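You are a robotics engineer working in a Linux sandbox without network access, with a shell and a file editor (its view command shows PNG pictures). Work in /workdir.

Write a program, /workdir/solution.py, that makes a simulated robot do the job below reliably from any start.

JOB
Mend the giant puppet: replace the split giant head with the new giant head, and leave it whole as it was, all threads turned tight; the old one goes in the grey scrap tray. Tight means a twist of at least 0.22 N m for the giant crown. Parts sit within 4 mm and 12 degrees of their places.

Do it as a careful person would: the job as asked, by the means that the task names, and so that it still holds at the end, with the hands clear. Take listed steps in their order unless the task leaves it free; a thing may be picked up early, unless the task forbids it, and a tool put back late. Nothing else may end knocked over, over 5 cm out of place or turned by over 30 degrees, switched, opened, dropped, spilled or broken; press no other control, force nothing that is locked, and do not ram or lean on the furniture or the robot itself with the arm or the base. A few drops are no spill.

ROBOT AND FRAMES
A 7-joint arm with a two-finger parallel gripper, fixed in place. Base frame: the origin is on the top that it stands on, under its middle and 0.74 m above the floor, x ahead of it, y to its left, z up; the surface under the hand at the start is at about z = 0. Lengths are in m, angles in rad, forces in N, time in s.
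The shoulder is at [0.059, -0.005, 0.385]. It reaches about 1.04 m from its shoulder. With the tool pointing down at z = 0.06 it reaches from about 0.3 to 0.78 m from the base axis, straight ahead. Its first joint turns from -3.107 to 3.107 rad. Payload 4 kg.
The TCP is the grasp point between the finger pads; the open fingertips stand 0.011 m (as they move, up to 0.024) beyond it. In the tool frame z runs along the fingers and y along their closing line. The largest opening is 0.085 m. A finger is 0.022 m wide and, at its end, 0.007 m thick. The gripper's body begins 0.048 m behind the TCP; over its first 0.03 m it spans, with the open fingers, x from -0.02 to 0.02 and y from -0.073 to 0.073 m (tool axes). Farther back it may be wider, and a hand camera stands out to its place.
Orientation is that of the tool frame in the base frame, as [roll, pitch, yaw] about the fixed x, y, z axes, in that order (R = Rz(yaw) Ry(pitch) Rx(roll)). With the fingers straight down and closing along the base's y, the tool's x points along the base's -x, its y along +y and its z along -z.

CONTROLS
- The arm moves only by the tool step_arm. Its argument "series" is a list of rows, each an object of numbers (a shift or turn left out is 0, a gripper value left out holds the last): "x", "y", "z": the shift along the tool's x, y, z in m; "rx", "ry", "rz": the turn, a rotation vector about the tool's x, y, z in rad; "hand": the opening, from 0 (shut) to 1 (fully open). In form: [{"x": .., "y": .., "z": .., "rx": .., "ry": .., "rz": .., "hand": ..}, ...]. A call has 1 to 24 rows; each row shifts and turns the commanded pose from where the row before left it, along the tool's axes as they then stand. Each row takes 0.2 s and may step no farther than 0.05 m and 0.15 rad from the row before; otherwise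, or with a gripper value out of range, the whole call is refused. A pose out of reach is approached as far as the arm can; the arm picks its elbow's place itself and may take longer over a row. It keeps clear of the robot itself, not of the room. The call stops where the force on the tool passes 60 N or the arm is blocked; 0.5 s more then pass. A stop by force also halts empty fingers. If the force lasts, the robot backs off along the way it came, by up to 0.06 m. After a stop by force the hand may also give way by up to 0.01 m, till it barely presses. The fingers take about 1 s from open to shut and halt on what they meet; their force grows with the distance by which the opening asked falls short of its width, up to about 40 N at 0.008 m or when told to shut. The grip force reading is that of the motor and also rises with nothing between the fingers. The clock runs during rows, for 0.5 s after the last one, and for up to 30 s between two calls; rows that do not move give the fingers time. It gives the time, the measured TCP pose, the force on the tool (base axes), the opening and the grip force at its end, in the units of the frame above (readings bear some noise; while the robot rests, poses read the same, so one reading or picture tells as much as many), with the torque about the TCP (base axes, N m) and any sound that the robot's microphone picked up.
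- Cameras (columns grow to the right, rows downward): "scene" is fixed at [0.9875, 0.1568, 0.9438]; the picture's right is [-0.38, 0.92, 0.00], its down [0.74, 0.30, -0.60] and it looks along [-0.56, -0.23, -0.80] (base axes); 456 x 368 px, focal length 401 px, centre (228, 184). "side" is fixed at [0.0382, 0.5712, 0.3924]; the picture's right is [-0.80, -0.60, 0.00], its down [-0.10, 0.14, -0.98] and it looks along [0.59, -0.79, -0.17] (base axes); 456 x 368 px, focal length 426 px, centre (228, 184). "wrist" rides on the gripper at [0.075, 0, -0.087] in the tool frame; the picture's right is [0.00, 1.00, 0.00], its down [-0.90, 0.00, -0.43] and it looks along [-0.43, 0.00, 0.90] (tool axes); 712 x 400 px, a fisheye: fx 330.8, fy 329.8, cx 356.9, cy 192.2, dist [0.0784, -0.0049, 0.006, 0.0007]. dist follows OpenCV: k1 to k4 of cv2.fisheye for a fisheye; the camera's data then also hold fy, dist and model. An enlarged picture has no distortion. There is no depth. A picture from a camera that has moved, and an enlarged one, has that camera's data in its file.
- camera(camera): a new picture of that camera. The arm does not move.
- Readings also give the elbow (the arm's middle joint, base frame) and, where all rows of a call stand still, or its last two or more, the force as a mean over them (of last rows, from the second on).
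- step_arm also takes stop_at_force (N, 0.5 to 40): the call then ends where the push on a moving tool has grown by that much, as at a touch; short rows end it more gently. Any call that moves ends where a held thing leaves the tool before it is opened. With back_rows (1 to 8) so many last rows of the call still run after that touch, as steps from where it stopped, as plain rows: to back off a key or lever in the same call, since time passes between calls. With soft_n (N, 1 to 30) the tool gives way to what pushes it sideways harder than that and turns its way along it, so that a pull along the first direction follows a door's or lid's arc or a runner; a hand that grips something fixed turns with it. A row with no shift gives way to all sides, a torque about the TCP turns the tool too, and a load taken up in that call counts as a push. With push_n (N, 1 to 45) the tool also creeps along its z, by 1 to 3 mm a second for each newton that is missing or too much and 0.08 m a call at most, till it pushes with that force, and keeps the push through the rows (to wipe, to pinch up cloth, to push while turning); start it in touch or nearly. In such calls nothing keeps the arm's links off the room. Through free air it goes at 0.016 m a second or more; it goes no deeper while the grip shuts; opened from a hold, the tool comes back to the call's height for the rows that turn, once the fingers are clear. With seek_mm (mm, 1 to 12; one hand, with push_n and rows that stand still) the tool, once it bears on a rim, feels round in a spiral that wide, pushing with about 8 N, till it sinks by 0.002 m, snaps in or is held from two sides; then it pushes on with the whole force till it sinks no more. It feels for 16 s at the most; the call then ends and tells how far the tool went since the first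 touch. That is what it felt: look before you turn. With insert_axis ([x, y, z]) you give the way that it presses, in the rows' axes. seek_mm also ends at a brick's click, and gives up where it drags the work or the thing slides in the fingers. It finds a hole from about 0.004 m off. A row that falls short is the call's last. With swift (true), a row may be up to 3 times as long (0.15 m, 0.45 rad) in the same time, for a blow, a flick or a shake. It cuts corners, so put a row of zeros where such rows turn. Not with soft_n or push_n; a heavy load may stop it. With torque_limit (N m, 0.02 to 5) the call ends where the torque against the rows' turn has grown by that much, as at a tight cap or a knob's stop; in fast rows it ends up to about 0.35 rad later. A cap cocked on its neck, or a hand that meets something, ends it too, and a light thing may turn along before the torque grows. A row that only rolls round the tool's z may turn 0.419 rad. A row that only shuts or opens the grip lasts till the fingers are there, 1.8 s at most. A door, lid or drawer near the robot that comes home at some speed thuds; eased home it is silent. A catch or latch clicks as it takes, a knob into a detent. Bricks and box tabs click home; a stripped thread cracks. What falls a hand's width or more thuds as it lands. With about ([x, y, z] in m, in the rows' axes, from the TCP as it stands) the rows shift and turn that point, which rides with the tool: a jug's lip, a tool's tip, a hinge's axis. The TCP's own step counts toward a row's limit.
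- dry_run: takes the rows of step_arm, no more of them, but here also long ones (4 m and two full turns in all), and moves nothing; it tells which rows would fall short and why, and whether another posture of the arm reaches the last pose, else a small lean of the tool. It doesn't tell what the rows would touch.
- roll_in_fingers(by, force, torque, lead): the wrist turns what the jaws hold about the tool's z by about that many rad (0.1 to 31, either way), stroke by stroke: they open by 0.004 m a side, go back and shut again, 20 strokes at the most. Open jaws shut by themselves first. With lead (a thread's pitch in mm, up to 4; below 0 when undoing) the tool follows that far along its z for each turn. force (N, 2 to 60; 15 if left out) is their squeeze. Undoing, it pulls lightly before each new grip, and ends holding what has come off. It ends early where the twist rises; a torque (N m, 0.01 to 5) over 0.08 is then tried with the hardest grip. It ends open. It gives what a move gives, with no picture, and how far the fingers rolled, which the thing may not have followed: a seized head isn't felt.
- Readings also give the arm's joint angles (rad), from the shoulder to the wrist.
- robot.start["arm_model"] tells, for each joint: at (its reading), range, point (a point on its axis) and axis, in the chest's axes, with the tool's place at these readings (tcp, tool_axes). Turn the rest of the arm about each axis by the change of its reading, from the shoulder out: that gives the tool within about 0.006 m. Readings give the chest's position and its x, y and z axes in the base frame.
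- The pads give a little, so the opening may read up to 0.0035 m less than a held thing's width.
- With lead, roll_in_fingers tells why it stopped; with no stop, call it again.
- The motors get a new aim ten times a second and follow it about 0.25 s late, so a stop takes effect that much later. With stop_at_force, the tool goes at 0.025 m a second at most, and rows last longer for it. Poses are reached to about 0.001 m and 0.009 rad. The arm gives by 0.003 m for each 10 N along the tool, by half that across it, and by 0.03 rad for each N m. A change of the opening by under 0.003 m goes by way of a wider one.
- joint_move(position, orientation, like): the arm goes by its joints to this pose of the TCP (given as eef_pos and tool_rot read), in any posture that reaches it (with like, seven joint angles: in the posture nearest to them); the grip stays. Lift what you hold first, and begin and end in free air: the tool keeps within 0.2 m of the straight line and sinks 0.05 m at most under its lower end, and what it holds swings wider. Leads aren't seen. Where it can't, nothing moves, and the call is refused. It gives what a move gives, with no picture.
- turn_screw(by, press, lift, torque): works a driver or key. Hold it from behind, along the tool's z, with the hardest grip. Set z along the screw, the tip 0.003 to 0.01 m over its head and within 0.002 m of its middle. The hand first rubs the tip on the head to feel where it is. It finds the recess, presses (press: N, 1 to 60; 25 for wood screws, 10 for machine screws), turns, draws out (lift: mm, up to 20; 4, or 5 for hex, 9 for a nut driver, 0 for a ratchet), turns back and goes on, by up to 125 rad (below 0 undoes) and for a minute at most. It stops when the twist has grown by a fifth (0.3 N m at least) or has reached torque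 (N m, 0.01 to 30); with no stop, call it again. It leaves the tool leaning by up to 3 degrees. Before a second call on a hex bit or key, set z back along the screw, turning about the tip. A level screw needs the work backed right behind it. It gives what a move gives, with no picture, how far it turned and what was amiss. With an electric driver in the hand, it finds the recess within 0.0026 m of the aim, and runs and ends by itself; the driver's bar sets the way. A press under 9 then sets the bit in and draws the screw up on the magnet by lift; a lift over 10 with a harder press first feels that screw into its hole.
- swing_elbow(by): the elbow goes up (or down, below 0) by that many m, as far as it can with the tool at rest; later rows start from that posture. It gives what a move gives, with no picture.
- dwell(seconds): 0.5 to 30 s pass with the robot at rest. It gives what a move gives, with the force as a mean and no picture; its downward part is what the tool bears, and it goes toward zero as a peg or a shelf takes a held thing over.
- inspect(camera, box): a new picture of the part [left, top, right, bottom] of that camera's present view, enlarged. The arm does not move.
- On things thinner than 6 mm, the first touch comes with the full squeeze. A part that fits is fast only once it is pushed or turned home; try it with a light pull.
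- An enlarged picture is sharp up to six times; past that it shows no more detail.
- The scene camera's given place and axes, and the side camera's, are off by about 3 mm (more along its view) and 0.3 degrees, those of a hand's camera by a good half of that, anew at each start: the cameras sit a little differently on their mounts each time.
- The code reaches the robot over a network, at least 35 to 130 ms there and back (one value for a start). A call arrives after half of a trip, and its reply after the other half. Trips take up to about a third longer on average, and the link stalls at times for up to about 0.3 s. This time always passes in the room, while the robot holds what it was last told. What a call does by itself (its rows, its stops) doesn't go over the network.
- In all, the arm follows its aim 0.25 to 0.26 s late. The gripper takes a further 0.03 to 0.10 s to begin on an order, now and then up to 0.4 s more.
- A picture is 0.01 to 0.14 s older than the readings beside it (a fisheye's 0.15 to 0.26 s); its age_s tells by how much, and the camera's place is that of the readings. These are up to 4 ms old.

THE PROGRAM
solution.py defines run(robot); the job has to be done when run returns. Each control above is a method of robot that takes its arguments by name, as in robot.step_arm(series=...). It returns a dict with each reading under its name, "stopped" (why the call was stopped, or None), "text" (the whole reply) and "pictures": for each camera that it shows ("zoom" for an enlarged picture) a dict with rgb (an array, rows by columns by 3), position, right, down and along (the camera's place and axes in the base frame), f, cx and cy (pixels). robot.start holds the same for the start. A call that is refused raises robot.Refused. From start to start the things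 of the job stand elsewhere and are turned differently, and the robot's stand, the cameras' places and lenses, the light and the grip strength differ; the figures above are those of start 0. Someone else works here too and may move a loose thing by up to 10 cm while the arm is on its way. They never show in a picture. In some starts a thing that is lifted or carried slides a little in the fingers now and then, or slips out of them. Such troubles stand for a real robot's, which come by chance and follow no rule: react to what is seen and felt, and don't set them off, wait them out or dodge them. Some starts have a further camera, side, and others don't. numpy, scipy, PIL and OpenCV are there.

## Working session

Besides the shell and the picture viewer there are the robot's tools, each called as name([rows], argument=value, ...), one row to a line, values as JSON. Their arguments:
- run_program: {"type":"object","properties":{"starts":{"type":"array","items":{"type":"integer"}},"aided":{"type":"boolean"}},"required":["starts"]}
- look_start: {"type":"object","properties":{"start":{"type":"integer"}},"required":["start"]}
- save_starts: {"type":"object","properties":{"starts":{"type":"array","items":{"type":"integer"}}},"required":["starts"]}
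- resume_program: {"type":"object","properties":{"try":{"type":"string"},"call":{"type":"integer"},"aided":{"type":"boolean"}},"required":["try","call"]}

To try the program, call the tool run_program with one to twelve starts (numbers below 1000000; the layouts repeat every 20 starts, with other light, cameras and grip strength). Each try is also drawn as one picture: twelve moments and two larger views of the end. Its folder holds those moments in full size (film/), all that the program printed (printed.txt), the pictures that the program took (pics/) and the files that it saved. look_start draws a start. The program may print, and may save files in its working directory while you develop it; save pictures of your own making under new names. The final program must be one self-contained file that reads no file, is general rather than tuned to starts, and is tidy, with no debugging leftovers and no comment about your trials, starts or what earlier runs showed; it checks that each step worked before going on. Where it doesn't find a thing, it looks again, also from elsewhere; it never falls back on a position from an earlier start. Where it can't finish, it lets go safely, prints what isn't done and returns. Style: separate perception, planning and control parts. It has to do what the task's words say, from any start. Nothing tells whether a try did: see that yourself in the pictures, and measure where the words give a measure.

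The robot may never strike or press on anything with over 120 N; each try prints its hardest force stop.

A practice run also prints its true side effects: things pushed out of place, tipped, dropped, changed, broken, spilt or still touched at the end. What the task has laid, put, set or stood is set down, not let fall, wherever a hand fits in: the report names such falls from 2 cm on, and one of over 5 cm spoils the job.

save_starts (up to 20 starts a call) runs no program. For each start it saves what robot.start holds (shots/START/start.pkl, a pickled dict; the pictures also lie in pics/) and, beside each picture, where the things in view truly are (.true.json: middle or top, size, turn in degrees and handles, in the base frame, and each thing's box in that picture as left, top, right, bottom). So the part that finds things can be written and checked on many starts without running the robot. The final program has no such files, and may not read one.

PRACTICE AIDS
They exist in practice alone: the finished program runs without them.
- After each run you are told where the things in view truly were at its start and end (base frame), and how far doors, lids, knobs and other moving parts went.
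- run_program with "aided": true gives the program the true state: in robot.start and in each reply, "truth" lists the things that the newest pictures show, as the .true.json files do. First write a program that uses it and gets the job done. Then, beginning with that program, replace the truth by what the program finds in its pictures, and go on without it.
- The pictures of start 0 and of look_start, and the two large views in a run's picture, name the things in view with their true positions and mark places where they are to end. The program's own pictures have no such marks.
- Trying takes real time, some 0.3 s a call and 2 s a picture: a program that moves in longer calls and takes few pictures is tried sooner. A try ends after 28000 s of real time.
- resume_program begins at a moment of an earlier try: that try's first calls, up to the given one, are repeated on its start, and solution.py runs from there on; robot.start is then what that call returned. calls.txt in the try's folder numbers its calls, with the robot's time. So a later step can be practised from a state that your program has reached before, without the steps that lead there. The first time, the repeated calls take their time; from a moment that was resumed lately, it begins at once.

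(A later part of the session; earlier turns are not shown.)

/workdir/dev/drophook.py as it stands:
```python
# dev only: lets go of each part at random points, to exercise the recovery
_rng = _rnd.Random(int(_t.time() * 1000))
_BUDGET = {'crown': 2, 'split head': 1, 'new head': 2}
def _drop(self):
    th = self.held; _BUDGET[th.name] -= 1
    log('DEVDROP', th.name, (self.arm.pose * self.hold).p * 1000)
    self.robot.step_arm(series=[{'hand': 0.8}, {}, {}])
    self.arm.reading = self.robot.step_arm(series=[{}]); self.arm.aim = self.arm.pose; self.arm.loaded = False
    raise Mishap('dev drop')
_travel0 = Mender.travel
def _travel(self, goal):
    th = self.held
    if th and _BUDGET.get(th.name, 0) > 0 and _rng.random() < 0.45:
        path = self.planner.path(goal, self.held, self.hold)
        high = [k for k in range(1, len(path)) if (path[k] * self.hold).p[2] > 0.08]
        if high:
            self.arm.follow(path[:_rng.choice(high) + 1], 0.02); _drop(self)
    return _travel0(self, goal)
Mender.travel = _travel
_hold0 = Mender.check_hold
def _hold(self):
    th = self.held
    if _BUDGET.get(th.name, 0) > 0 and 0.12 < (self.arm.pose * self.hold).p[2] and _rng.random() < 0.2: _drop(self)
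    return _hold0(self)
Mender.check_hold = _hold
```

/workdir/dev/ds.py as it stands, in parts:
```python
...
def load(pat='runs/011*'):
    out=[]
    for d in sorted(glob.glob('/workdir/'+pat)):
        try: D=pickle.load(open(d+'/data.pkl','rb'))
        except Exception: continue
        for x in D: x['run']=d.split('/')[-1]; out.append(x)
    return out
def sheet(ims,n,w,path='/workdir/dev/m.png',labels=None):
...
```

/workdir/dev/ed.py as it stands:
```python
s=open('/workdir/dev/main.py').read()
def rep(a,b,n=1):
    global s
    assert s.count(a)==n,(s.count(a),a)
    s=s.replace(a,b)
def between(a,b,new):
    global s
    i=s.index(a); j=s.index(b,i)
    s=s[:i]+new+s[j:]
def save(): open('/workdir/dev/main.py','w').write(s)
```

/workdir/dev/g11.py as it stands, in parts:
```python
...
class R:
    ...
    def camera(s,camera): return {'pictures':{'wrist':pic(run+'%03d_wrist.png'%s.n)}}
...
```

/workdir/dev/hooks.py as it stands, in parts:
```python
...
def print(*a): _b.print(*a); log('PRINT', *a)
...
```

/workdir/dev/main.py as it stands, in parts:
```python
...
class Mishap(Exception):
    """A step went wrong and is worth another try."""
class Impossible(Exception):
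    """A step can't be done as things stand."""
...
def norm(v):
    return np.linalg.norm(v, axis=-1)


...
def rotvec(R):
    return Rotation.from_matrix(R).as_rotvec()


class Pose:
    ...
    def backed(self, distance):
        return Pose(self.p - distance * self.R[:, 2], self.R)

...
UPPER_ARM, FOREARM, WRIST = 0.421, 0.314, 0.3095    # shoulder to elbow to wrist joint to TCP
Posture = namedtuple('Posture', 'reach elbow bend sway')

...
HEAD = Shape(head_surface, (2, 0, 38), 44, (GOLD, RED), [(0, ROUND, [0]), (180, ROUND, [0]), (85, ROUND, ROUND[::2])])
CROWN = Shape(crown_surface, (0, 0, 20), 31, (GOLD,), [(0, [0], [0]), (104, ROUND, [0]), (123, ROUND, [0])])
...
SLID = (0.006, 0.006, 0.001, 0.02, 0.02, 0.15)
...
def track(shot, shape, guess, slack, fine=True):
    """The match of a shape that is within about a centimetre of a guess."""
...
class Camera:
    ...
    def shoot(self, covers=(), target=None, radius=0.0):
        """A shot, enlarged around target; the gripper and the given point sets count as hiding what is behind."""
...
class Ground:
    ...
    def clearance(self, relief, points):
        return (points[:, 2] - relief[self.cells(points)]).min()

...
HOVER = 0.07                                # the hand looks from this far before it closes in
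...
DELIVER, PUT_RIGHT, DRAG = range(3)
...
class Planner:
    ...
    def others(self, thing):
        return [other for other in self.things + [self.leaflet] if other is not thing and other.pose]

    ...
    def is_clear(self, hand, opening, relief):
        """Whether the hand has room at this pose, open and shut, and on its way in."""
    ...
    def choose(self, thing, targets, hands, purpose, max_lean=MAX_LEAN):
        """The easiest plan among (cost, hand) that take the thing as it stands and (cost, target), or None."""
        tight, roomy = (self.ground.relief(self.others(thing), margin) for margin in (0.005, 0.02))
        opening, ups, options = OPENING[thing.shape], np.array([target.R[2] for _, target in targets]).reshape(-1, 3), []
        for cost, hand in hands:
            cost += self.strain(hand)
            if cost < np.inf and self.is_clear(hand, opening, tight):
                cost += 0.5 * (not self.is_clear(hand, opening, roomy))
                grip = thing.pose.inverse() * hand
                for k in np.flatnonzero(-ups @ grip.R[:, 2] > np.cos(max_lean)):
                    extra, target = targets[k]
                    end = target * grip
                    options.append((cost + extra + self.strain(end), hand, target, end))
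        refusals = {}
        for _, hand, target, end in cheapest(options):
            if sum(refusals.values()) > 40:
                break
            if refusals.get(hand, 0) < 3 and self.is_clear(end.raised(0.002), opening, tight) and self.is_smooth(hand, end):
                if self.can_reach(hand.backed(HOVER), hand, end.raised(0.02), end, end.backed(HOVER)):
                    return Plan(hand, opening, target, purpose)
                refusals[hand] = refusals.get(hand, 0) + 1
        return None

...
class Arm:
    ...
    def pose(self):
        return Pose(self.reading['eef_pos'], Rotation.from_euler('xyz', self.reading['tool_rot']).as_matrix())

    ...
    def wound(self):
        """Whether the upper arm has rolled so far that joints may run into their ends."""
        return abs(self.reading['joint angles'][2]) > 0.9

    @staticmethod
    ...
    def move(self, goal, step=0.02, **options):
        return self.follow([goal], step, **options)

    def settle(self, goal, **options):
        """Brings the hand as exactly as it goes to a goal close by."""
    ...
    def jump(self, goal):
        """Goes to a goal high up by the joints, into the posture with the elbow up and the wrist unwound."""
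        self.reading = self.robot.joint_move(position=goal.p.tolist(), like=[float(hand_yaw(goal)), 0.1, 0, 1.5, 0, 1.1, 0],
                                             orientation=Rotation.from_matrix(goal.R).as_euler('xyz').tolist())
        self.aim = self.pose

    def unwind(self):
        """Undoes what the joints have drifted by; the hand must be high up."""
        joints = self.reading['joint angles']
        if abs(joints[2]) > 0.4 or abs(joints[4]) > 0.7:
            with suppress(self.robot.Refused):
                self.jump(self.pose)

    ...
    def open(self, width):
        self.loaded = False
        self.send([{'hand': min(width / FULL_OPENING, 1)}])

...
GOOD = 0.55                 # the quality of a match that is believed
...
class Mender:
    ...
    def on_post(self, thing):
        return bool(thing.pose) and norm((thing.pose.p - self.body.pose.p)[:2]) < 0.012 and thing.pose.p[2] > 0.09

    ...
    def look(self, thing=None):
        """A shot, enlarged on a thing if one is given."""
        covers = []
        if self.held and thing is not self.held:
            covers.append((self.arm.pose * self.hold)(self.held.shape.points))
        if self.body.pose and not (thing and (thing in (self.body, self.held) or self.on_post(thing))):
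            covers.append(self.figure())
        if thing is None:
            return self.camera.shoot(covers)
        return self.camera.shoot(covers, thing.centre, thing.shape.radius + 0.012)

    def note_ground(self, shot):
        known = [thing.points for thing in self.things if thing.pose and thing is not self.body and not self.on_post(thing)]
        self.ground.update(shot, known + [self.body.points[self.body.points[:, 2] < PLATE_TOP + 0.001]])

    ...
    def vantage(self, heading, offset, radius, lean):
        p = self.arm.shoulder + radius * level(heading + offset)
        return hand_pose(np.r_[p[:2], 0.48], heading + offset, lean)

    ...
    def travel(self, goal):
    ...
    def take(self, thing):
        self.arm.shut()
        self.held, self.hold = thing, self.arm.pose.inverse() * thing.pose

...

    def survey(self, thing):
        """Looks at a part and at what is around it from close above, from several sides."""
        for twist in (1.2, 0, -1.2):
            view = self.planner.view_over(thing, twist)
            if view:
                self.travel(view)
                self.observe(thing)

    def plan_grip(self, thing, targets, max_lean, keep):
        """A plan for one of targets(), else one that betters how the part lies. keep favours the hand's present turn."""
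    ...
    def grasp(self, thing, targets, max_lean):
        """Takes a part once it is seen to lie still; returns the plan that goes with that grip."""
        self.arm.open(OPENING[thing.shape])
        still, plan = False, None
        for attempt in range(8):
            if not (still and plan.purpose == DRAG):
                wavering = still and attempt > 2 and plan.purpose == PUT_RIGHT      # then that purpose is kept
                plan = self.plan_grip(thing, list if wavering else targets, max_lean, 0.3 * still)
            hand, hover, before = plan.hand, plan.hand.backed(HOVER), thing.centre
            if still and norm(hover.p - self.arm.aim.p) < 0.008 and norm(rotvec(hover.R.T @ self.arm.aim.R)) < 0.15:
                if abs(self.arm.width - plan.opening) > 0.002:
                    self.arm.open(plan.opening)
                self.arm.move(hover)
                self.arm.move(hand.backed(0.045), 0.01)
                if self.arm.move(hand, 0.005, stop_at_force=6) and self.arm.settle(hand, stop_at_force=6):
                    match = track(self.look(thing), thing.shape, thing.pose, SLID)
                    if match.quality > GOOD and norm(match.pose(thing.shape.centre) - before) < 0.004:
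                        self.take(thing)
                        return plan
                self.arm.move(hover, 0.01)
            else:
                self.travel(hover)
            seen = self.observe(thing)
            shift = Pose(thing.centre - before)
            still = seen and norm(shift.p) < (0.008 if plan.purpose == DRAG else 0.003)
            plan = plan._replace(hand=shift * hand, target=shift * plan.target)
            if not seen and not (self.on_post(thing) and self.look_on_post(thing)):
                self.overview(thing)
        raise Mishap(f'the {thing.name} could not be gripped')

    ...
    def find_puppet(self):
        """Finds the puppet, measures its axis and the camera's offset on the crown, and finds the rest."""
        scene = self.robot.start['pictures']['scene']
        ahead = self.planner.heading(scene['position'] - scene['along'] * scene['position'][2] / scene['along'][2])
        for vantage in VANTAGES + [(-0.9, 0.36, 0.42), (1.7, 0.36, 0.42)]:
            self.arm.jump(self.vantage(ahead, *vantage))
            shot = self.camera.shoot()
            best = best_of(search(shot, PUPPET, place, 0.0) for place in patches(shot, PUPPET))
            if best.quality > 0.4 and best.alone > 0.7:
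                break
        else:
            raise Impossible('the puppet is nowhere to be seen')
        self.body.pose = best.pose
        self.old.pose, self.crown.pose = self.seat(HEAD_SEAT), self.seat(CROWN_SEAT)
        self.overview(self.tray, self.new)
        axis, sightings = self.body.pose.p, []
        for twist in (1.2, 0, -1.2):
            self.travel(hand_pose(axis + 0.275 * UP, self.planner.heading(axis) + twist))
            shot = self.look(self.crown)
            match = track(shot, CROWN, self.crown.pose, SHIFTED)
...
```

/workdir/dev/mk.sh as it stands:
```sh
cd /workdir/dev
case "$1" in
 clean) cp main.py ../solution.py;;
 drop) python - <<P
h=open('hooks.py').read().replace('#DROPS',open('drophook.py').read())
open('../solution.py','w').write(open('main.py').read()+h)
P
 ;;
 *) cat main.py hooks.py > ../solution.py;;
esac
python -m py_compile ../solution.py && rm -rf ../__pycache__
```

```bash
cd /workdir/runs; awk '/PRINT Trying again: it slipped/{f=1} f{print; n++} n>32{exit}' 029_start210/log.txt | cut -c1-215; echo ======; head -12 030_start218/log.txt | cut -c1-200; head -8 030_start218/calls.txt; echo =====;  grep -B3 -A42 'PRINT Trying again: it slipped' 030_start217/log.txt | cut -c1-215
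```

```text
PRINT Trying again: it slipped out of the fingers.
 > recover(crown) #144 t=197
   - look_on_post(crown) False pose None q 0.78 0.72 cpu 0.6
   > overview(crown) #151 t=209
     - observe(crown) True [ 452.7 -133.4   23.6] tilt 103 err [ 0.8  3.5 -0.9] truetilt 104 q 0.93 0.96 cpu 1.5
   < overview(crown)  [ 452.7 -133.4   23.6] tilt 103 err [ 0.8  3.5 -0.9] truetilt 104  cpu 6.0
 < recover(crown)  [ 452.7 -133.4   23.6] tilt 103 err [ 0.8  3.5 -0.9] truetilt 104  cpu 6.6
 > take_off_crown() #157 t=218
   - look_on_post(split head) True [ 493.  -217.6  111.4] tilt 0 err [-0.3  0.8 -0.7] truetilt 0 dyaw -0 q 0.46 0.89 cpu 4.8
 > scrap_old_head() #161 t=224
   > overview(tray) #161 t=224
     - observe(tray) True [ 774.1 -181.     0. ] tilt 0 err [1.1 2. ] q 0.94 0.99 cpu 1.6
   < overview(tray)  [ 774.1 -181.     0. ] tilt 0 err [1.1 2. ]  cpu 5.7
   > grasp(split head) #167 t=237
     - choose(split head) twist -1.28 lean 0.30 open 0.078 -> [ 776.1 -181.4    4. ] tilt 0.00 [ 493.  -217.6  111.4] tilt 0 err [-0.3  0.8 -0.7] truetilt 0 dyaw -0  cpu 2.3
     - observe(split head) True [ 493.6 -217.4  111.8] tilt 1 err [-0.   1.  -0.2] truetilt 0 dyaw -0 q 0.84 0.64 cpu 0.7
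     - choose(split head) twist -1.28 lean 0.30 open 0.078 -> [ 776.1 -181.4    4. ] tilt 0.00 [ 493.6 -217.4  111.8] tilt 1 err [-0.   1.  -0.2] truetilt 0 dyaw -0  cpu 2.7
   < grasp(split head)  [ 493.6 -217.4  111.8] tilt 1 err [-0.   1.  -0.2] truetilt 0 dyaw -0  cpu 6.9
   > lift(split head) #185 t=263
     - check_hold(split head)  [ 493.4 -217.5  204. ] tilt 1 err [0.1 0.  1. ] truetilt 0 dyaw -0 q 0.85 0.72 cpu 1.7
   < lift(split head)  [ 493.4 -217.5  204. ] tilt 1 err [0.1 0.  1. ] truetilt 0 dyaw -0  cpu 1.7
   - observe(tray) True [ 772.7 -182.1    0. ] tilt 0 err [-0.3  0.9] q 0.94 0.98 cpu 1.6
   > lower(split head) #194 t=279
     - check_hold(split head)  [ 775.4 -179.5   53.3] tilt 1 err [-0.3 -0.3  0.3] truetilt 1 dyaw -1 q 0.83 0.99 cpu 1.4
      #199 [0.7768, -0.1803, 0.064] F [-0.6, -0.1, 0.6] T 0.0 w 0.0512 stopped in row 11: TOUCH
     - check_hold(split head)  [ 775.9 -180.4    4.4] tilt 1 err [-0.7  0.3  0.4] truetilt 0 dyaw 0 q 0.79 1.00 cpu 1.2
   < lower(split head)  [ 775.9 -180.4    4.4] tilt 1 err [-0.7 -0.7  0.4] truetilt 0 dyaw 1  cpu 2.7
   - observe(split head) True [ 775.2 -180.2    3.8] tilt 1 err [-1.4 -0.3 -0.2] truetilt 0 dyaw -0 q 0.86 1.00 cpu 3.6
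 > mount_new_head() #207 t=295
   > overview(new head) #207 t=295
     - observe(new head) True [ 365.7 -107.     0. ] tilt 0 err [0.1 2.6 0. ] truetilt 0 dyaw 0 q 0.96 0.96 cpu 4.6
   < overview(new head)  [ 365.7 -107.     0. ] tilt 0 err [0.1 2.6 0. ] truetilt 0 dyaw 0  cpu 11.9
   > grasp(new head) #214 t=314
======
 > find_puppet() #0 t=0
PRINT Trying again: it found no way there; nothing moved.
 > recover() #0 t=0
 > find_puppet() #3 t=7
   > overview(tray,new head) #6 t=15
     - observe(tray) True [ 643.8 -264.     0. ] tilt 0 err [-2.2  2. ] q 0.93 0.98 cpu 1.4
     - observe(new head) True [ 234.5 -171.     0. ] tilt 0 err [-2.7  1.2  0. ] truetilt 0 dyaw -0 q 0.99 0.97 cpu 4.0
   < overview(tray,new head)  [ 643.8 -264.     0. ] tilt 0 err [-2.2  2. ] [ 234.5 -171.     0. ] tilt 0 err [-2.7  1.2  0. ] truetilt 0 dyaw -0  cpu 10.2
 > take_off_crown() #34 t=54
   > unscrew() #35 t=56
     - check_hold(crown)  [ 422.4 -218.   194.9] tilt 1 err [ 0.6 -0.3  0.9] truetilt 0 q 0.92 0.52 cpu 1.4
   > lift(crown) #142 t=195
1 3.1 s step_arm
2 4.1 s step_arm
3 7.0 s step_arm
4 14.5 s joint_move
5 15.3 s step_arm
6 15.3 s camera
7 18.6 s step_arm
8 19.4 s step_arm
=====
   < lift(new head)  [307.9 -23.9  11. ] tilt 0 err [-0.2 -0.3 -0. ] truetilt 0 dyaw -0  cpu 1.4
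   > slide_down_post(new head) #246 t=354
      #247 [0.3606, -0.0488, 0.1483] F [0.5, 0.1, 0.5] T 0.02 w 0.0001 stopped in row 14: the held thing left the tool
PRINT Trying again: it slipped out of the fingers.
 > recover(new head) #247 t=359
   - look_on_post(new head) False pose None q 0.87 0.98 cpu 2.4
   > overview(split head,new head) #254 t=371
     - observe(split head) True [693.1 -56.7   3.9] tilt 0 err [ 0.9  0.9 -0.1] truetilt 0 dyaw 1 q 0.82 1.00 cpu 3.5
     - observe(new head) True [330.5  27.4  18. ] tilt 84 err [-1.6  1.1  0.9] truetilt 84 q 0.77 0.97 cpu 3.7
   < overview(split head,new head)  [693.1 -56.7   3.9] tilt 0 err [ 0.9  0.9 -0.1] truetilt 0 dyaw 1 [330.5  27.4  18. ] tilt 84 err [-1.6  1.1  0.9] truetilt 84  cpu 13.1
 < recover(new head)  [330.5  27.4  18. ] tilt 84 err [-1.6  1.1  0.9] truetilt 84  cpu 15.5
 > mount_new_head() #263 t=388
   > overview(new head) #263 t=388
     - observe(new head) True [330.6  27.5  18. ] tilt 84 err [-1.5  1.2  0.9] truetilt 84 q 0.77 0.97 cpu 3.3
   < overview(new head)  [330.6  27.5  18. ] tilt 84 err [-1.5  1.2  0.9] truetilt 84  cpu 9.1
   > grasp(new head) #269 t=401
     - choose(new head) None [330.6  27.5  18. ] tilt 84 err [-1.5  1.2  0.9] truetilt 84  cpu 0.1
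     - choose(new head) twist 0.04 lean 0.75 open 0.078 -> [421.9 179.3   0. ] tilt 0.00 [330.6  27.5  18. ] tilt 84 err [-1.5  1.2  0.9] truetilt 84  cpu 0.8
     - observe(new head) True [328.1  26.3  15.1] tilt 81 err [-4.1 -0.3 -0.1] truetilt 84 q 0.84 0.82 cpu 3.8
     - choose(new head) None [328.1  26.3  15.1] tilt 81 err [-4.1 -0.3 -0.1] truetilt 84  cpu 0.1
     - choose(new head) twist 0.04 lean 0.75 open 0.078 -> [501.9 179.4   0. ] tilt 0.00 [328.1  26.3  15.1] tilt 81 err [-4.1 -0.3 -0.1] truetilt 84  cpu 0.7
     - observe(new head) True [328.5  28.4  14. ] tilt 79 err [-3.5  0.8 -0.2] truetilt 84 q 0.88 0.81 cpu 3.8
     - choose(new head) twist 0.01 lean 0.90 open 0.078 -> [ 457.7 -111.4  112. ] tilt 0.00 [328.5  28.4  14. ] tilt 79 err [-3.5  0.8 -0.2] truetilt 84  cpu 0.1
     - observe(new head) True [328.2  28.1  14.4] tilt 80 err [-3.9  0.7 -0.2] truetilt 84 q 0.81 0.74 cpu 3.6
     - choose(new head) twist 0.01 lean 0.90 open 0.078 -> [ 457.7 -111.4  112. ] tilt 0.00 [328.2  28.1  14.4] tilt 80 err [-3.9  0.7 -0.2] truetilt 84  cpu 0.2
     - observe(new head) True [330.7  29.1  15.2] tilt 81 err [-1.3  1.6  0.1] truetilt 84 q 0.83 0.73 cpu 3.9
     - choose(new head) None [330.7  29.1  15.2] tilt 81 err [-1.3  1.6  0.1] truetilt 84  cpu 0.1
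     - choose(new head) twist 0.01 lean 0.75 open 0.078 -> [541.9 179.3   0. ] tilt 0.00 [330.7  29.1  15.2] tilt 81 err [-1.3  1.6  0.1] truetilt 84  cpu 0.7
     - observe(new head) True [329.4  25.   15. ] tilt 80 err [-3.1 -0.9  0.2] truetilt 84 q 0.85 0.80 cpu 4.4
     - choose(new head) None [329.4  25.   15. ] tilt 80 err [-3.1 -0.9  0.2] truetilt 84  cpu 0.2
     - choose(new head) twist 0.06 lean 0.75 open 0.078 -> [461.9 219.4   0. ] tilt 0.00 [329.4  25.   15. ] tilt 80 err [-3.1 -0.9  0.2] truetilt 84  cpu 1.2
     - observe(new head) True [328.3  27.8  14. ] tilt 79 err [-3.9  0.5 -0.2] truetilt 84 q 0.88 0.81 cpu 3.9
     - choose(new head) None [328.3  27.8  14. ] tilt 79 err [-3.9  0.5 -0.2] truetilt 84  cpu 0.2
     - choose(new head) twist 0.02 lean 0.75 open 0.078 -> [461.9 219.3   0. ] tilt 0.00 [328.3  27.8  14. ] tilt 79 err [-3.9  0.5 -0.2] truetilt 84  cpu 0.9
     - observe(new head) True [328.5  28.4  13.7] tilt 79 err [-3.6  0.9 -0.2] truetilt 84 q 0.87 0.81 cpu 3.5
     - choose(new head) None [328.5  28.4  13.7] tilt 79 err [-3.6  0.9 -0.2] truetilt 84  cpu 0.2
     - choose(new head) twist 0.01 lean 0.75 open 0.078 -> [461.9 219.3   0. ] tilt 0.00 [328.5  28.4  13.7] tilt 79 err [-3.6  0.9 -0.2] truetilt 84  cpu 0.7
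     - observe(new head) True [329.4  27.7  14.2] tilt 79 err [-2.8  0.4  0. ] truetilt 84 q 0.89 0.81 cpu 4.0
PRINT Trying again: the new head could not be gripped.
 > recover() #342 t=496
 > mount_new_head() #345 t=506
   > overview(new head) #345 t=506
     - observe(new head) True [330.4  27.2  18. ] tilt 84 err [-1.7  0.9  0.8] truetilt 84 q 0.78 0.97 cpu 4.9
   < overview(new head)  [330.4  27.2  18. ] tilt 84 err [-1.7  0.9  0.8] truetilt 84  cpu 12.7
   > grasp(new head) #354 t=522
     - choose(new head) None [330.4  27.2  18. ] tilt 84 err [-1.7  0.9  0.8] truetilt 84  cpu 0.2
```

```bash
cd /workdir/runs; grep -B14 -A12 'did not get there' 029_start210/log.txt | cut -c1-215; echo ======; grep -A45 'could not be gripped' 030_start217/log.txt | sed -n 6,45p | cut -c1-215; sed -n 268,345p 030_start217/calls.txt | awk '{printf "%s:%s ", $1, $4}'; cd ../dev;  python - <<'E'
import pickle,ds,numpy as np
D=pickle.load(open('../runs/030_start217/data.pkl','rb'))
S=[d for d in D if 268<d['n']<345]
print()
for d in S: print(d['n'],d['tag'],d['p'].round(3),d['width'],d['truth']['new giant head']['centre'])
ds.sheet([d['zoom']['rgb'] for d in S],5,300,labels=[d['n'] for d in S])
E
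```

```text
     - check_hold(crown)  [459.2 -23.7   5.6] tilt 12 err [ 0.3 -1.8  0.1] truetilt 13 q 0.96 0.96 cpu 1.3
   < lower(crown)  [459.2 -23.7   5.6] tilt 12 err [-0.7 -1.8  5.1] truetilt 0  cpu 2.7
   - observe(crown) True [460.8 -18.4   0. ] tilt 0 err [-0.2 -1.4  0. ] truetilt 0 q 0.94 0.99 cpu 1.2
   > grasp(crown) #333 t=480
     - choose(crown) twist 0.00 lean 0.00 open 0.068 -> [ 492.9 -217.4  188. ] tilt 0.00 [460.8 -18.4   0. ] tilt 0 err [-0.2 -1.4  0. ] truetilt 0  cpu 0.4
     - observe(crown) True [461.1 -17.4   0. ] tilt 0 err [ 0.1 -0.4  0. ] truetilt 0 q 0.96 0.97 cpu 1.3
     - choose(crown) twist 0.00 lean 0.00 open 0.068 -> [ 492.9 -217.4  188. ] tilt 0.00 [461.1 -17.4   0. ] tilt 0 err [ 0.1 -0.4  0. ] truetilt 0  cpu 0.3
   < grasp(crown)  [461.1 -17.4   0. ] tilt 0 err [ 0.1 -0.4  0. ] truetilt 0  cpu 2.7
   > lift(crown) #355 t=506
     - check_hold(crown)  [460.8 -17.5  11. ] tilt 1 err [-0.5 -0.5 -1. ] truetilt 0 q 0.93 0.94 cpu 1.1
   < lift(crown)  [460.8 -17.5  11. ] tilt 1 err [-0.5 -0.5 -1. ] truetilt 0  cpu 1.1
   > set_on_stud(crown) #359 t=508
      #361 [0.4938, -0.1804, 0.2408] F [-0.4, 0.4, -0.3] T 0.02 w 0.0431 out of reach, approached as far as the arm can: row 2 (row 2: joint 6, 7 at its end (1 is at the shoulder); short by 0.008 m and 0.035 rad)
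      #361 LOW ELBOW step_arm [0.2794, -0.3583, 0.4005] tcp [0.4938, -0.1804, 0.2408] q [-0.979, 1.548, -2.054, 1.656, -1.637, -2.049, 3.058]
PRINT Trying again: the arm did not get there.
 > recover(crown) #361 t=516
    #362 LOW ELBOW step_arm [0.2821, -0.3567, 0.4173] tcp [0.4934, -0.1796, 0.2604] q [-0.977, 1.508, -2.066, 1.635, -1.672, -2.059, 3.058]
   > set_aside(crown) #362 t=517
     - place(crown) -> [500. -60.   0.] tilt 0.00 [ 493.2 -180.4  235.7] tilt 0 err [ 0.1 -0.3 -0.3] truetilt 1  cpu 0.1
      #364 [0.4933, -0.1797, 0.2603] F [0.1, 0.4, 0.4] T -0.01 w 0.0431 out of reach, approached as far as the arm can: row 1
      #364 LOW ELBOW swing_elbow [0.2821, -0.3567, 0.4173] tcp [0.4933, -0.1797, 0.2603] q [-0.977, 1.508, -2.066, 1.635, -1.67, -2.059, 3.058]
      #365 LOW ELBOW step_arm [0.33, -0.3245, 0.3651] tcp [0.5002, -0.0605, 0.0452] q [-0.85, 1.634, -1.499, 1.838, -1.494, -1.52, 2.244]
     > lower(crown) #365 t=523
          #366 LOW ELBOW step_arm [0.33, -0.3245, 0.3651] tcp [0.5003, -0.0605, 0.0457] q [-0.85, 1.632, -1.499, 1.838, -1.496, -1.52, 2.244]
       - check_hold(crown)  [499.  -60.5  20.1] tilt 1 err [-1.   0.3 -1.9] truetilt 1 q 0.91 0.97 cpu 1.0
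        #369 LOW ELBOW step_arm [0.3296, -0.3221, 0.3647] tcp [0.5002, -0.0598, 0.0413] q [-0.846, 1.635, -1.489, 1.845, -1.48, -1.515, 2.234]
        #370 [0.5007, -0.0599, 0.0244] F [-0.6, -0.6, 0.0] T -0.02 w 0.0424 stopped in row 11: TOUCH
======
   < overview(new head)  [330.4  27.2  18. ] tilt 84 err [-1.7  0.9  0.8] truetilt 84  cpu 12.7
   > grasp(new head) #354 t=522
     - choose(new head) None [330.4  27.2  18. ] tilt 84 err [-1.7  0.9  0.8] truetilt 84  cpu 0.2
     - choose(new head) twist 0.04 lean 0.75 open 0.078 -> [461.9 219.3   0. ] tilt 0.00 [330.4  27.2  18. ] tilt 84 err [-1.7  0.9  0.8] truetilt 84  cpu 1.1
     - observe(new head) True [328.1  26.2  14.8] tilt 80 err [-4.2 -0.4 -0.1] truetilt 84 q 0.86 0.81 cpu 4.3
     - choose(new head) None [328.1  26.2  14.8] tilt 80 err [-4.2 -0.4 -0.1] truetilt 84  cpu 0.1
     - choose(new head) twist 0.04 lean 0.75 open 0.078 -> [501.9 179.4   0. ] tilt 0.00 [328.1  26.2  14.8] tilt 80 err [-4.2 -0.4 -0.1] truetilt 84  cpu 0.8
     - observe(new head) True [328.7  26.9  14.4] tilt 80 err [-3.5 -0.  -0.2] truetilt 84 q 0.88 0.82 cpu 3.3
     - choose(new head) twist 0.03 lean 0.90 open 0.078 -> [ 457.7 -111.4  112. ] tilt 0.00 [328.7  26.9  14.4] tilt 80 err [-3.5 -0.  -0.2] truetilt 84  cpu 0.1
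     - observe(new head) True [329.5  28.4  15. ] tilt 80 err [-2.5  1.1 -0. ] truetilt 84 q 0.83 0.76 cpu 4.4
     - choose(new head) None [329.5  28.4  15. ] tilt 80 err [-2.5  1.1 -0. ] truetilt 84  cpu 0.2
     - choose(new head) twist 0.01 lean 0.75 open 0.078 -> [541.9 179.3   0. ] tilt 0.00 [329.5  28.4  15. ] tilt 80 err [-2.5  1.1 -0. ] truetilt 84  cpu 1.2
     - observe(new head) True [328.4  30.   13.7] tilt 79 err [-3.5  1.6 -0.3] truetilt 84 q 0.86 0.80 cpu 4.4
     - choose(new head) None [328.4  30.   13.7] tilt 79 err [-3.5  1.6 -0.3] truetilt 84  cpu 0.2
     - choose(new head) twist -0.02 lean 0.75 open 0.078 -> [461.9 219.3   0. ] tilt 0.00 [328.4  30.   13.7] tilt 79 err [-3.5  1.6 -0.3] truetilt 84  cpu 1.2
   < grasp(new head)  [328.4  30.   13.7] tilt 79 err [-0.5 -1.4 -1.3] truetilt 84  cpu 25.3
   > lift(new head) #388 t=578
     - check_hold(new head)  [327.7  26.   28.9] tilt 83 err [-1.5 -3.5 -0.6] truetilt 84 q 0.85 0.84 cpu 1.8
   < lift(new head)  [327.7  26.   28.9] tilt 83 err [-1.5 -3.5 -0.6] truetilt 84  cpu 1.8
    #398 [0.4619, 0.2144, 0.0896] F [-0.4, -0.3, 0.3] T 0.01 w 0.0515 out of reach, approached as far as the arm can: row 1
   > lower(new head) #398 t=595
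     - check_hold(new head)  [457.5 219.8  19.2] tilt 3 err [ 2.4  0.2 -2.7] truetilt 9 dyaw -2 q 0.98 0.98 cpu 1.2
      #403 [0.4634, 0.2144, 0.0694] F [0.0, 0.2, 0.9] T -0.03 w 0.0515 stopped in row 11: TOUCH
     - check_hold(new head)  [457.4 215.4  -0. ] tilt 6 err [ 0.1 -1.  -2. ] truetilt 6 dyaw -1 q 0.97 0.96 cpu 1.7
   < lower(new head)  [457.4 215.4  -0. ] tilt 6 err [4.1 1.  0. ] truetilt 0 dyaw 0  cpu 3.0
   - observe(new head) True [455.3 215.2   0.2] tilt 1 err [-0.1 -1.2  0.2] truetilt 0 dyaw 0 q 0.96 0.98 cpu 3.7
   > grasp(new head) #411 t=607
     - choose(new head) twist -0.87 lean 0.00 open 0.078 -> [ 457.7 -111.4  112. ] tilt 0.00 [455.3 215.2   0.2] tilt 1 err [-0.1 -1.2  0.2] truetilt 0 dyaw 0  cpu 0.3
     - observe(new head) True [456.2 215.8   0. ] tilt 0 err [ 0.2 -0.8  0. ] truetilt 0 dyaw 1 q 0.91 0.97 cpu 3.6
     - choose(new head) twist -0.86 lean 0.00 open 0.078 -> [ 457.7 -111.4  112. ] tilt 0.00 [456.2 215.8   0. ] tilt 0 err [ 0.2 -0.8  0. ] truetilt 0 dyaw 1  cpu 0.2
   < grasp(new head)  [456.2 215.8   0. ] tilt 0 err [-0.8 -0.8  0. ] truetilt 0 dyaw 1  cpu 4.9
   > lift(new head) #432 t=637
     - check_hold(new head)  [456.  216.9  12.2] tilt 1 err [-0.7 -0.1  0.2] truetilt 0 dyaw 1 q 0.76 0.97 cpu 1.5
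   < lift(new head)  [456.  216.9  12.2] tilt 1 err [-0.7 -0.1  0.2] truetilt 0 dyaw 1  cpu 1.5
   > slide_down_post(new head) #436 t=639
     - check_hold(new head)  [ 457.1 -113.8  209.9] tilt 1 err [-0.  -0.4  0.9] truetilt 1 dyaw 1 q 0.93 0.98 cpu 1.7
     - check_hold(new head)  [ 457.5 -111.6  202.4] tilt 0 err [ 0.3 -0.4  1.4] truetilt 0 dyaw 0 q 0.93 0.98 cpu 1.8
     - check_hold(new head)  [ 457.5 -111.7  182.6] tilt 0 err [0.2 0.4 0.6] truetilt 0 dyaw 0 q 0.94 0.93 cpu 1.2
      #452 [0.4574, -0.1109, 0.1718] F [-0.2, -0.3, -0.6] T 0.01 w 0.0513 stopped in row 2: TOUCH
     - check_hold(new head)  [ 457.2 -111.6  113.1] tilt 0 err [-0.  -0.4  1.1] truetilt 0 dyaw 0 q 0.93 0.71 cpu 1.5
268:camera 269:inspect 270:step_arm 271:dry_run 272:step_arm 273:step_arm 274:step_arm 275:step_arm 276:step_arm 277:camera 278:inspect 279:dry_run 280:step_arm 281:step_arm 282:camera 283:inspect 284:dry_run 285:step_arm 286:step_arm 287:camera 288:inspect 289:dry_run 290:step_arm 291:step_arm 292:camera 293:inspect 294:dry_run 295:step_arm 296:step_arm 297:camera 298:inspect 299:dry_run 300:step_arm 301:step_arm 302:step_arm 303:step_arm 304:step_arm 305:step_arm 306:step_arm 307:camera 308:inspect 309:step_arm 310:step_arm 311:camera 312:inspect 313:dry_run 314:step_arm 315:step_arm 316:step_arm 317:step_arm 318:step_arm 319:step_arm 320:step_arm 321:step_arm 322:camera 323:inspect 324:step_arm 325:step_arm 326:camera 327:inspect 328:dry_run 329:step_arm 330:step_arm 331:step_arm 332:step_arm 333:step_arm 334:step_arm 335:step_arm 336:step_arm 337:camera 338:inspect 339:step_arm 340:step_arm 341:camera 342:inspect 343:step_arm 344:step_arm 345:step_arm 
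277 observe(new head) [0.443 0.047 0.079] 0.0781 [0.367, 0.036, 0.019]
282 observe(new head) [0.441 0.045 0.08 ] 0.0781 [0.367, 0.036, 0.019]
287 observe(new head) [0.458 0.047 0.078] 0.0781 [0.367, 0.036, 0.019]
292 observe(new head) [0.45  0.044 0.073] 0.0781 [0.367, 0.036, 0.019]
297 observe(new head) [0.447 0.044 0.08 ] 0.0781 [0.367, 0.036, 0.019]
307  [0.396 0.038 0.029] 0.0781 [0.367, 0.036, 0.019]
311 observe(new head) [0.444 0.045 0.081] 0.0781 [0.367, 0.036, 0.019]
322  [0.396 0.037 0.028] 0.0781 [0.367, 0.036, 0.019]
326 observe(new head) [0.442 0.045 0.081] 0.0781 [0.367, 0.036, 0.019]
337  [0.395 0.037 0.03 ] 0.0781 [0.367, 0.036, 0.019]
341 observe(new head) [0.442 0.043 0.082] 0.0781 [0.367, 0.036, 0.019]
```

View /workdir/dev/m.png

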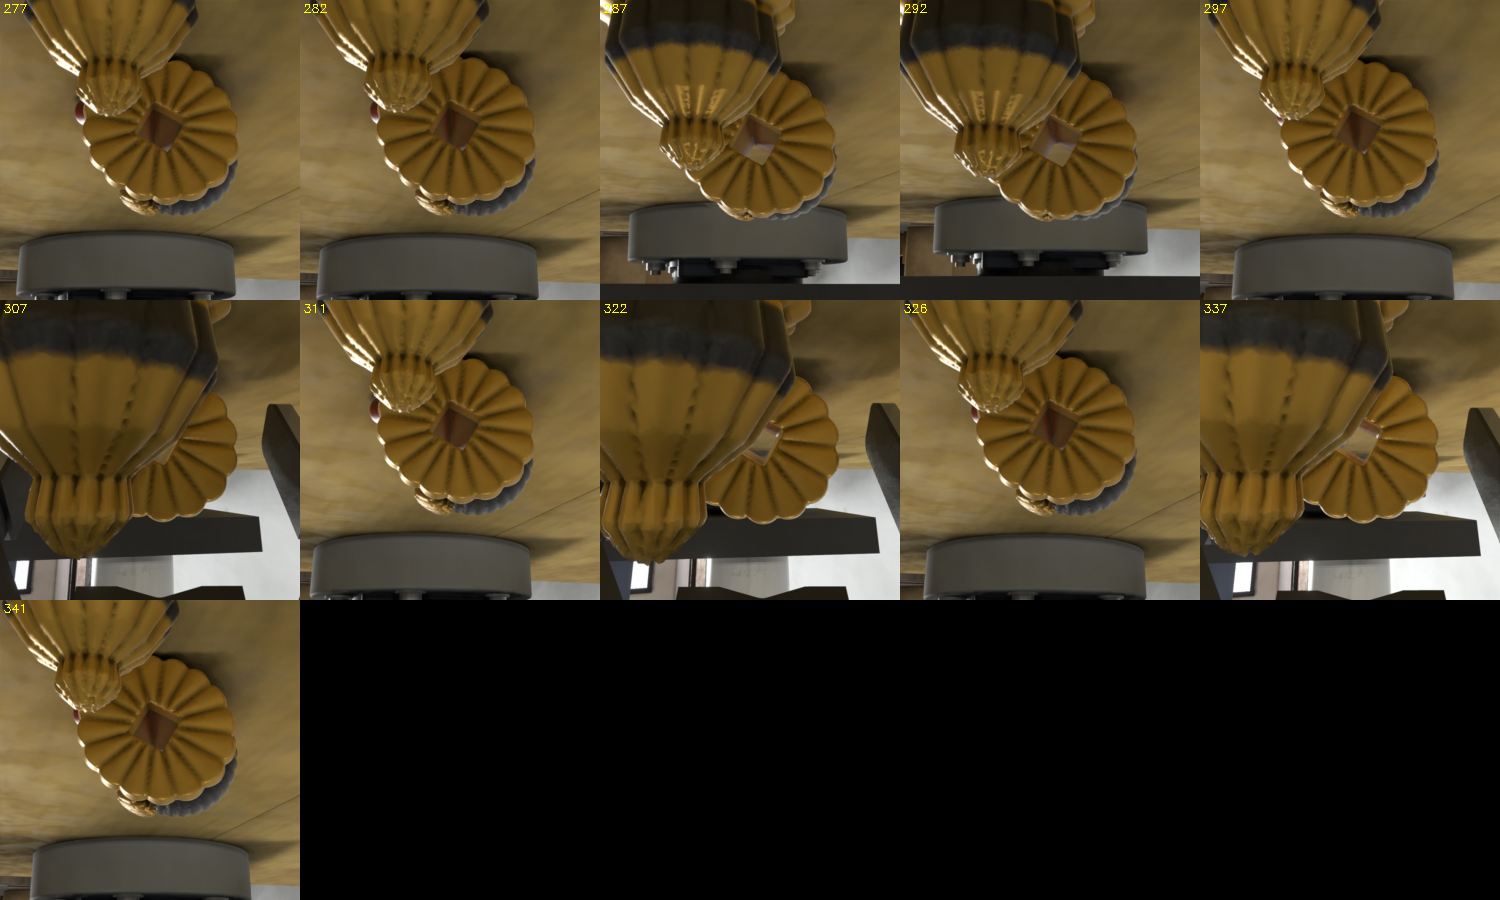

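```bash
cd /workdir/dev; python - <<'E'
import json,glob,numpy as np,pickle
for r in ['030_start218','030_start217','030_start216','030_start215','029_start208','029_start203']:
    j=json.load(open(f'../runs/{r}/pics/000_wrist.json')); s=json.load(open(f'../runs/{r}/pics/000_scene.json'))
    D=pickle.load(open(f'../runs/{r}/data.pkl','rb'))
    print(r,j['position'],j['along'],j['right'],'first',D[0]['p'].round(3))
P=np.array([json.load(open(f))['position']+json.load(open(f))['right'] for f in glob.glob('../runs/0[23]*/pics/000_wrist.json')]); print(len(P),P.min(0),P.max(0))
E
grep -l "no way there" ../runs/*/printed.txt
```

```text
030_start218 [0.296, -0.0651, 0.5995] [0.4315, 0.0006, -0.9021] [-0.0013, 1.0, -0.0001] first [ 0.424 -0.335  0.48 ]
030_start217 [0.3406, -0.0859, 0.5878] [0.4316, 0.0008, -0.9021] [-0.0009, 1.0, 0.0005] first [ 0.53  -0.178  0.48 ]
030_start216 [0.1937, -0.3731, 0.5089] [0.4305, 0.0008, -0.9025] [-0.0003, 1.0, 0.0007] first [ 0.492 -0.247  0.48 ]
030_start215 [-0.009, -0.3703, 0.536] [0.4301, 0.0005, -0.9028] [-0.0008, 1.0, 0.0002] first [ 0.212 -0.475  0.479]
029_start208 [0.3704, -0.3112, 0.4971] [0.4301, -0.0016, -0.9028] [0.0008, 1.0, -0.0014] first [ 0.037 -0.504  0.48 ]
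029_start203 [0.1092, -0.4002, 0.55] [0.4295, 0.0003, -0.9031] [0.0013, 1.0, 0.001] first [ 0.159 -0.492  0.48 ]
78 [-0.2249 -0.4334  0.4942 -0.0038  1.     -0.004 ] [0.419  0.234  0.6042 0.0022 1.     0.0021]
../runs/030_start218/printed.txt
```

```bash
cd /workdir/dev; cp main.py main_v5.py; python - <<'E'
from ed import *
rep('''            self.arm.jump(self.vantage(ahead, *vantage))
            shot = self.camera.shoot()
''','''            try:
                self.arm.jump(self.vantage(ahead, *vantage))
            except self.robot.Refused:
                continue
            shot = self.camera.shoot()
''')
rep('''            raise Impossible('the puppet is nowhere to be seen')''','''            raise Mishap('the puppet is nowhere to be seen')''')
rep('''        """Whether the upper arm has rolled so far that joints may run into their ends."""
        return abs(self.reading['joint angles'][2]) > 0.9
''','''        """Whether upper arm or forearm has rolled so far that joints may run into their ends."""
        joints = self.reading['joint angles']
        return abs(joints[2]) > 0.9 or abs(joints[4]) > 1.4 or joints[5] < 0
''')
rep('''        if abs(joints[2]) > 0.4 or abs(joints[4]) > 0.7:
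''','''        if abs(joints[2]) > 0.4 or abs(joints[4]) > 0.7 or self.wound:
''')
rep('''        if thing is None:
            return self.camera.shoot(covers)
''','''        if thing is None:
            return self.camera.shoot(covers)
        eye = self.arm.pose(EYE)
        covers += [other.points for other in self.planner.others(thing)
                   if other.shape in (HEAD, CROWN) and not self.on_post(other) and other is not self.held
                   and norm(other.centre - eye) < norm(thing.centre - eye) - 0.03]
''')
rep('''Posture = namedtuple(''','''EYE = (0.075, 0, -0.087)                            # the wrist camera in the tool frame
Posture = namedtuple(''')
between('''        still, plan = False, None
''','''            else:
                self.travel(hover)''','''        still, plan, doubted = False, None, False
        for attempt in range(10):
            if not (still and plan.purpose == DRAG):
                wavering = still and attempt > 2 and plan.purpose == PUT_RIGHT      # then that purpose is kept
                plan = self.plan_grip(thing, list if wavering else targets, max_lean, 0.3 * still)
            hand, hover, before = plan.hand, plan.hand.backed(HOVER), thing.centre
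            if still and norm(hover.p - self.arm.aim.p) < 0.008 and norm(rotvec(hover.R.T @ self.arm.aim.R)) < 0.15:
                if abs(self.arm.width - plan.opening) > 0.002:
                    self.arm.open(plan.opening)
                self.arm.move(hover)
                self.arm.move(hand.backed(0.045), 0.01)
                if self.arm.move(hand, 0.005, stop_at_force=6) and self.arm.settle(hand, stop_at_force=6):
                    if doubted or self.is_in_place(thing):      # a doubt that proved idle came of a poor view
                        self.take(thing)
                        return plan
                    doubted = True
                self.arm.move(hover, 0.01)
''')
rep('''            plan = plan._replace(hand=shift * hand, target=shift * plan.target)
''','''            doubted = doubted and seen and norm(shift.p) < 0.008
            plan = plan._replace(hand=shift * hand, target=shift * plan.target)
''')
rep('''    def survey(self, thing):''','''    def is_in_place(self, thing):
        """Whether a part is seen between the open fingers where it is thought to be."""
        match = track(self.look(thing), thing.shape, thing.pose, SLID)
        return match.quality > GOOD and norm(match.pose(thing.shape.centre) - thing.centre) < 0.004

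    def survey(self, thing):''')
save()
E
diff main_v5.py main.py; sh mk.sh
```

```text
96a97
> EYE = (0.075, 0, -0.087)                            # the wrist camera in the tool frame
1025,1026c1026,1028
<         """Whether the upper arm has rolled so far that joints may run into their ends."""
<         return abs(self.reading['joint angles'][2]) > 0.9
---
>         """Whether upper arm or forearm has rolled so far that joints may run into their ends."""
>         joints = self.reading['joint angles']
>         return abs(joints[2]) > 0.9 or abs(joints[4]) > 1.4 or joints[5] < 0
1098c1100
<         if abs(joints[2]) > 0.4 or abs(joints[4]) > 0.7:
---
>         if abs(joints[2]) > 0.4 or abs(joints[4]) > 0.7 or self.wound:
1189a1192,1195
>         eye = self.arm.pose(EYE)
>         covers += [other.points for other in self.planner.others(thing)
>                    if other.shape in (HEAD, CROWN) and not self.on_post(other) and other is not self.held
>                    and norm(other.centre - eye) < norm(thing.centre - eye) - 0.03]
1336a1343,1347
>     def is_in_place(self, thing):
>         """Whether a part is seen between the open fingers where it is thought to be."""
>         match = track(self.look(thing), thing.shape, thing.pose, SLID)
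>         return match.quality > GOOD and norm(match.pose(thing.shape.centre) - thing.centre) < 0.004
> 
1363,1364c1374,1375
<         still, plan = False, None
<         for attempt in range(8):
---
>         still, plan, doubted = False, None, False
>         for attempt in range(10):
1375,1376c1386
<                     match = track(self.look(thing), thing.shape, thing.pose, SLID)
<                     if match.quality > GOOD and norm(match.pose(thing.shape.centre) - before) < 0.004:
---
>                     if doubted or self.is_in_place(thing):      # a doubt that proved idle came of a poor view
1378a1389
>                     doubted = True
1384a1396
>             doubted = doubted and seen and norm(shift.p) < 0.008
1559c1571,1574
<             self.arm.jump(self.vantage(ahead, *vantage))
---
>             try:
>                 self.arm.jump(self.vantage(ahead, *vantage))
>             except self.robot.Refused:
>                 continue
1565c1580
<             raise Impossible('the puppet is nowhere to be seen')
---
>             raise Mishap('the puppet is nowhere to be seen')
```

```bash
cd /workdir/dev; python - <<'E'
from ed import *
rep('''                cost += 0.5 * (not self.is_clear(hand, opening, roomy))
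''','''                sight = np.linspace(thing.centre, hand.backed(HOVER)(EYE), 16)[2:]
                cost += 0.5 * (not self.is_clear(hand, opening, roomy)) + 1.5 * (self.ground.clearance(tight, sight) < 0)
''')
save()
E
cat drophook.py; python t16.py 3 14
```

```text
# dev only: lets go of each part at random points, to exercise the recovery
_rng = _rnd.Random(int(_t.time() * 1000))
_BUDGET = {'crown': 2, 'split head': 1, 'new head': 2}
def _drop(self):
    th = self.held; _BUDGET[th.name] -= 1
    log('DEVDROP', th.name, (self.arm.pose * self.hold).p * 1000)
    self.robot.step_arm(series=[{'hand': 0.8}, {}, {}])
    self.arm.reading = self.robot.step_arm(series=[{}]); self.arm.aim = self.arm.pose; self.arm.loaded = False
    raise Mishap('dev drop')
_travel0 = Mender.travel
def _travel(self, goal):
    th = self.held
    if th and _BUDGET.get(th.name, 0) > 0 and _rng.random() < 0.45:
        path = self.planner.path(goal, self.held, self.hold)
        high = [k for k in range(1, len(path)) if (path[k] * self.hold).p[2] > 0.08]
        if high:
            self.arm.follow(path[:_rng.choice(high) + 1], 0.02); _drop(self)
    return _travel0(self, goal)
Mender.travel = _travel
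_hold0 = Mender.check_hold
def _hold(self):
    th = self.held
    if _BUDGET.get(th.name, 0) > 0 and 0.12 < (self.arm.pose * self.hold).p[2] and _rng.random() < 0.2: _drop(self)
    return _hold0(self)
Mender.check_hold = _hold
start17 head 85 [ 0.028 -0.065] ax -1.4 DRAG110(-1.3 0.30>-1.5 0.30 t1.5) (1.6 0.30>-1.7 -1.18 t0.0) (1.4 0.00>-1.5 -0.00 t0.0) 5s
start17 head 85 [ 0.013 -0.009] ax 0.8 IMPOSSIBLE 3s
start13 crown 104 [ 0.015 -0.061] ax -1.0 (-1.0 0.15>1.9 0.15 t1.8) (-1.2 0.75>1.4 -0.67 t0.4) (0.0 0.00>0.2 0.00 t0.0) 4s
start16 head 85 [ 0.025 -0.067] ax -3.1 DRAG40(-0.4 0.39>-0.5 0.39 t1.5) (0.0 0.30>-0.9 -1.18 t0.0) (0.6 0.00>1.9 -0.00 t0.0) 3s
start7 crown 123 [ 0.027 -0.088] ax 1.9 (1.8 -0.75>1.0 1.20 t0.2) (0.0 0.00>-0.2 0.00 t0.0) 2s
start18 askew 45 [0.015 0.032] ax -0.5 (-0.7 -0.45>0.4 0.34 t0.0) 0s
start17 askew 25 [ 0.024 -0.112] ax -2.7 (0.2 0.15>0.2 -0.29 t0.0) (-1.4 0.00>1.7 0.00 t0.0) 2s
start17 crown 123 [ 0.018 -0.086] ax -1.3 (-1.3 0.15>-1.6 0.15 t2.1) (1.6 0.90>-1.5 -0.85 t0.4) (0.0 0.00>0.3 0.00 t0.0) 5s
start17 head 85 [0.027 0.019] ax 0.3 DRAG100(-1.2 0.30>-1.2 0.30 t1.5) (0.3 -0.60>-1.0 0.88 t0.0) (0.0 0.00>1.7 0.00 t0.0) 3s
start17 updown 180 [0.023 0.096] ax -2.6 (1.0 -0.75>1.7 0.89 t1.5) (-1.5 0.30>-1.7 -1.20 t0.0) (0.9 0.30>-1.5 0.30 t0.0) 5s
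start17 head 85 [ 0.027 -0.112] ax -1.6 DRAG80(1.5 0.00>1.4 0.00 t1.5) (1.5 0.45>-1.4 -1.03 t0.0) (0.1 0.00>-1.5 -0.00 t0.0) 5s
start0 askew 35 [ 0.03  -0.107] ax -0.2 (-0.4 -0.45>-0.3 0.16 t0.0) (-1.3 0.00>1.7 0.00 t0.0) 2s
start0 askew 25 [ 0.017 -0.028] ax -1.3 (1.7 0.15>-0.4 -0.29 t0.0) 0s
start15 head 85 [ 0.029 -0.15 ] ax -0.1 DRAG50(-0.7 0.30>-0.8 0.30 t1.5) (-0.1 -0.30>-1.2 1.18 t0.0) (-0.3 0.00>-1.3 0.00 t0.0) 4s
```

```bash
cd /workdir/dev; python - <<'E'
from ed import *
rep('''                sight = np.linspace(thing.centre, hand.backed(HOVER)(EYE), 16)[2:]
''','''                sight = np.linspace(hand.backed(HOVER)(EYE), thing.centre, 16)
                sight = sight[norm(sight - thing.centre) > thing.shape.radius]
''')
save()
E
sh mk.sh drop
```

```text
(no output)
```

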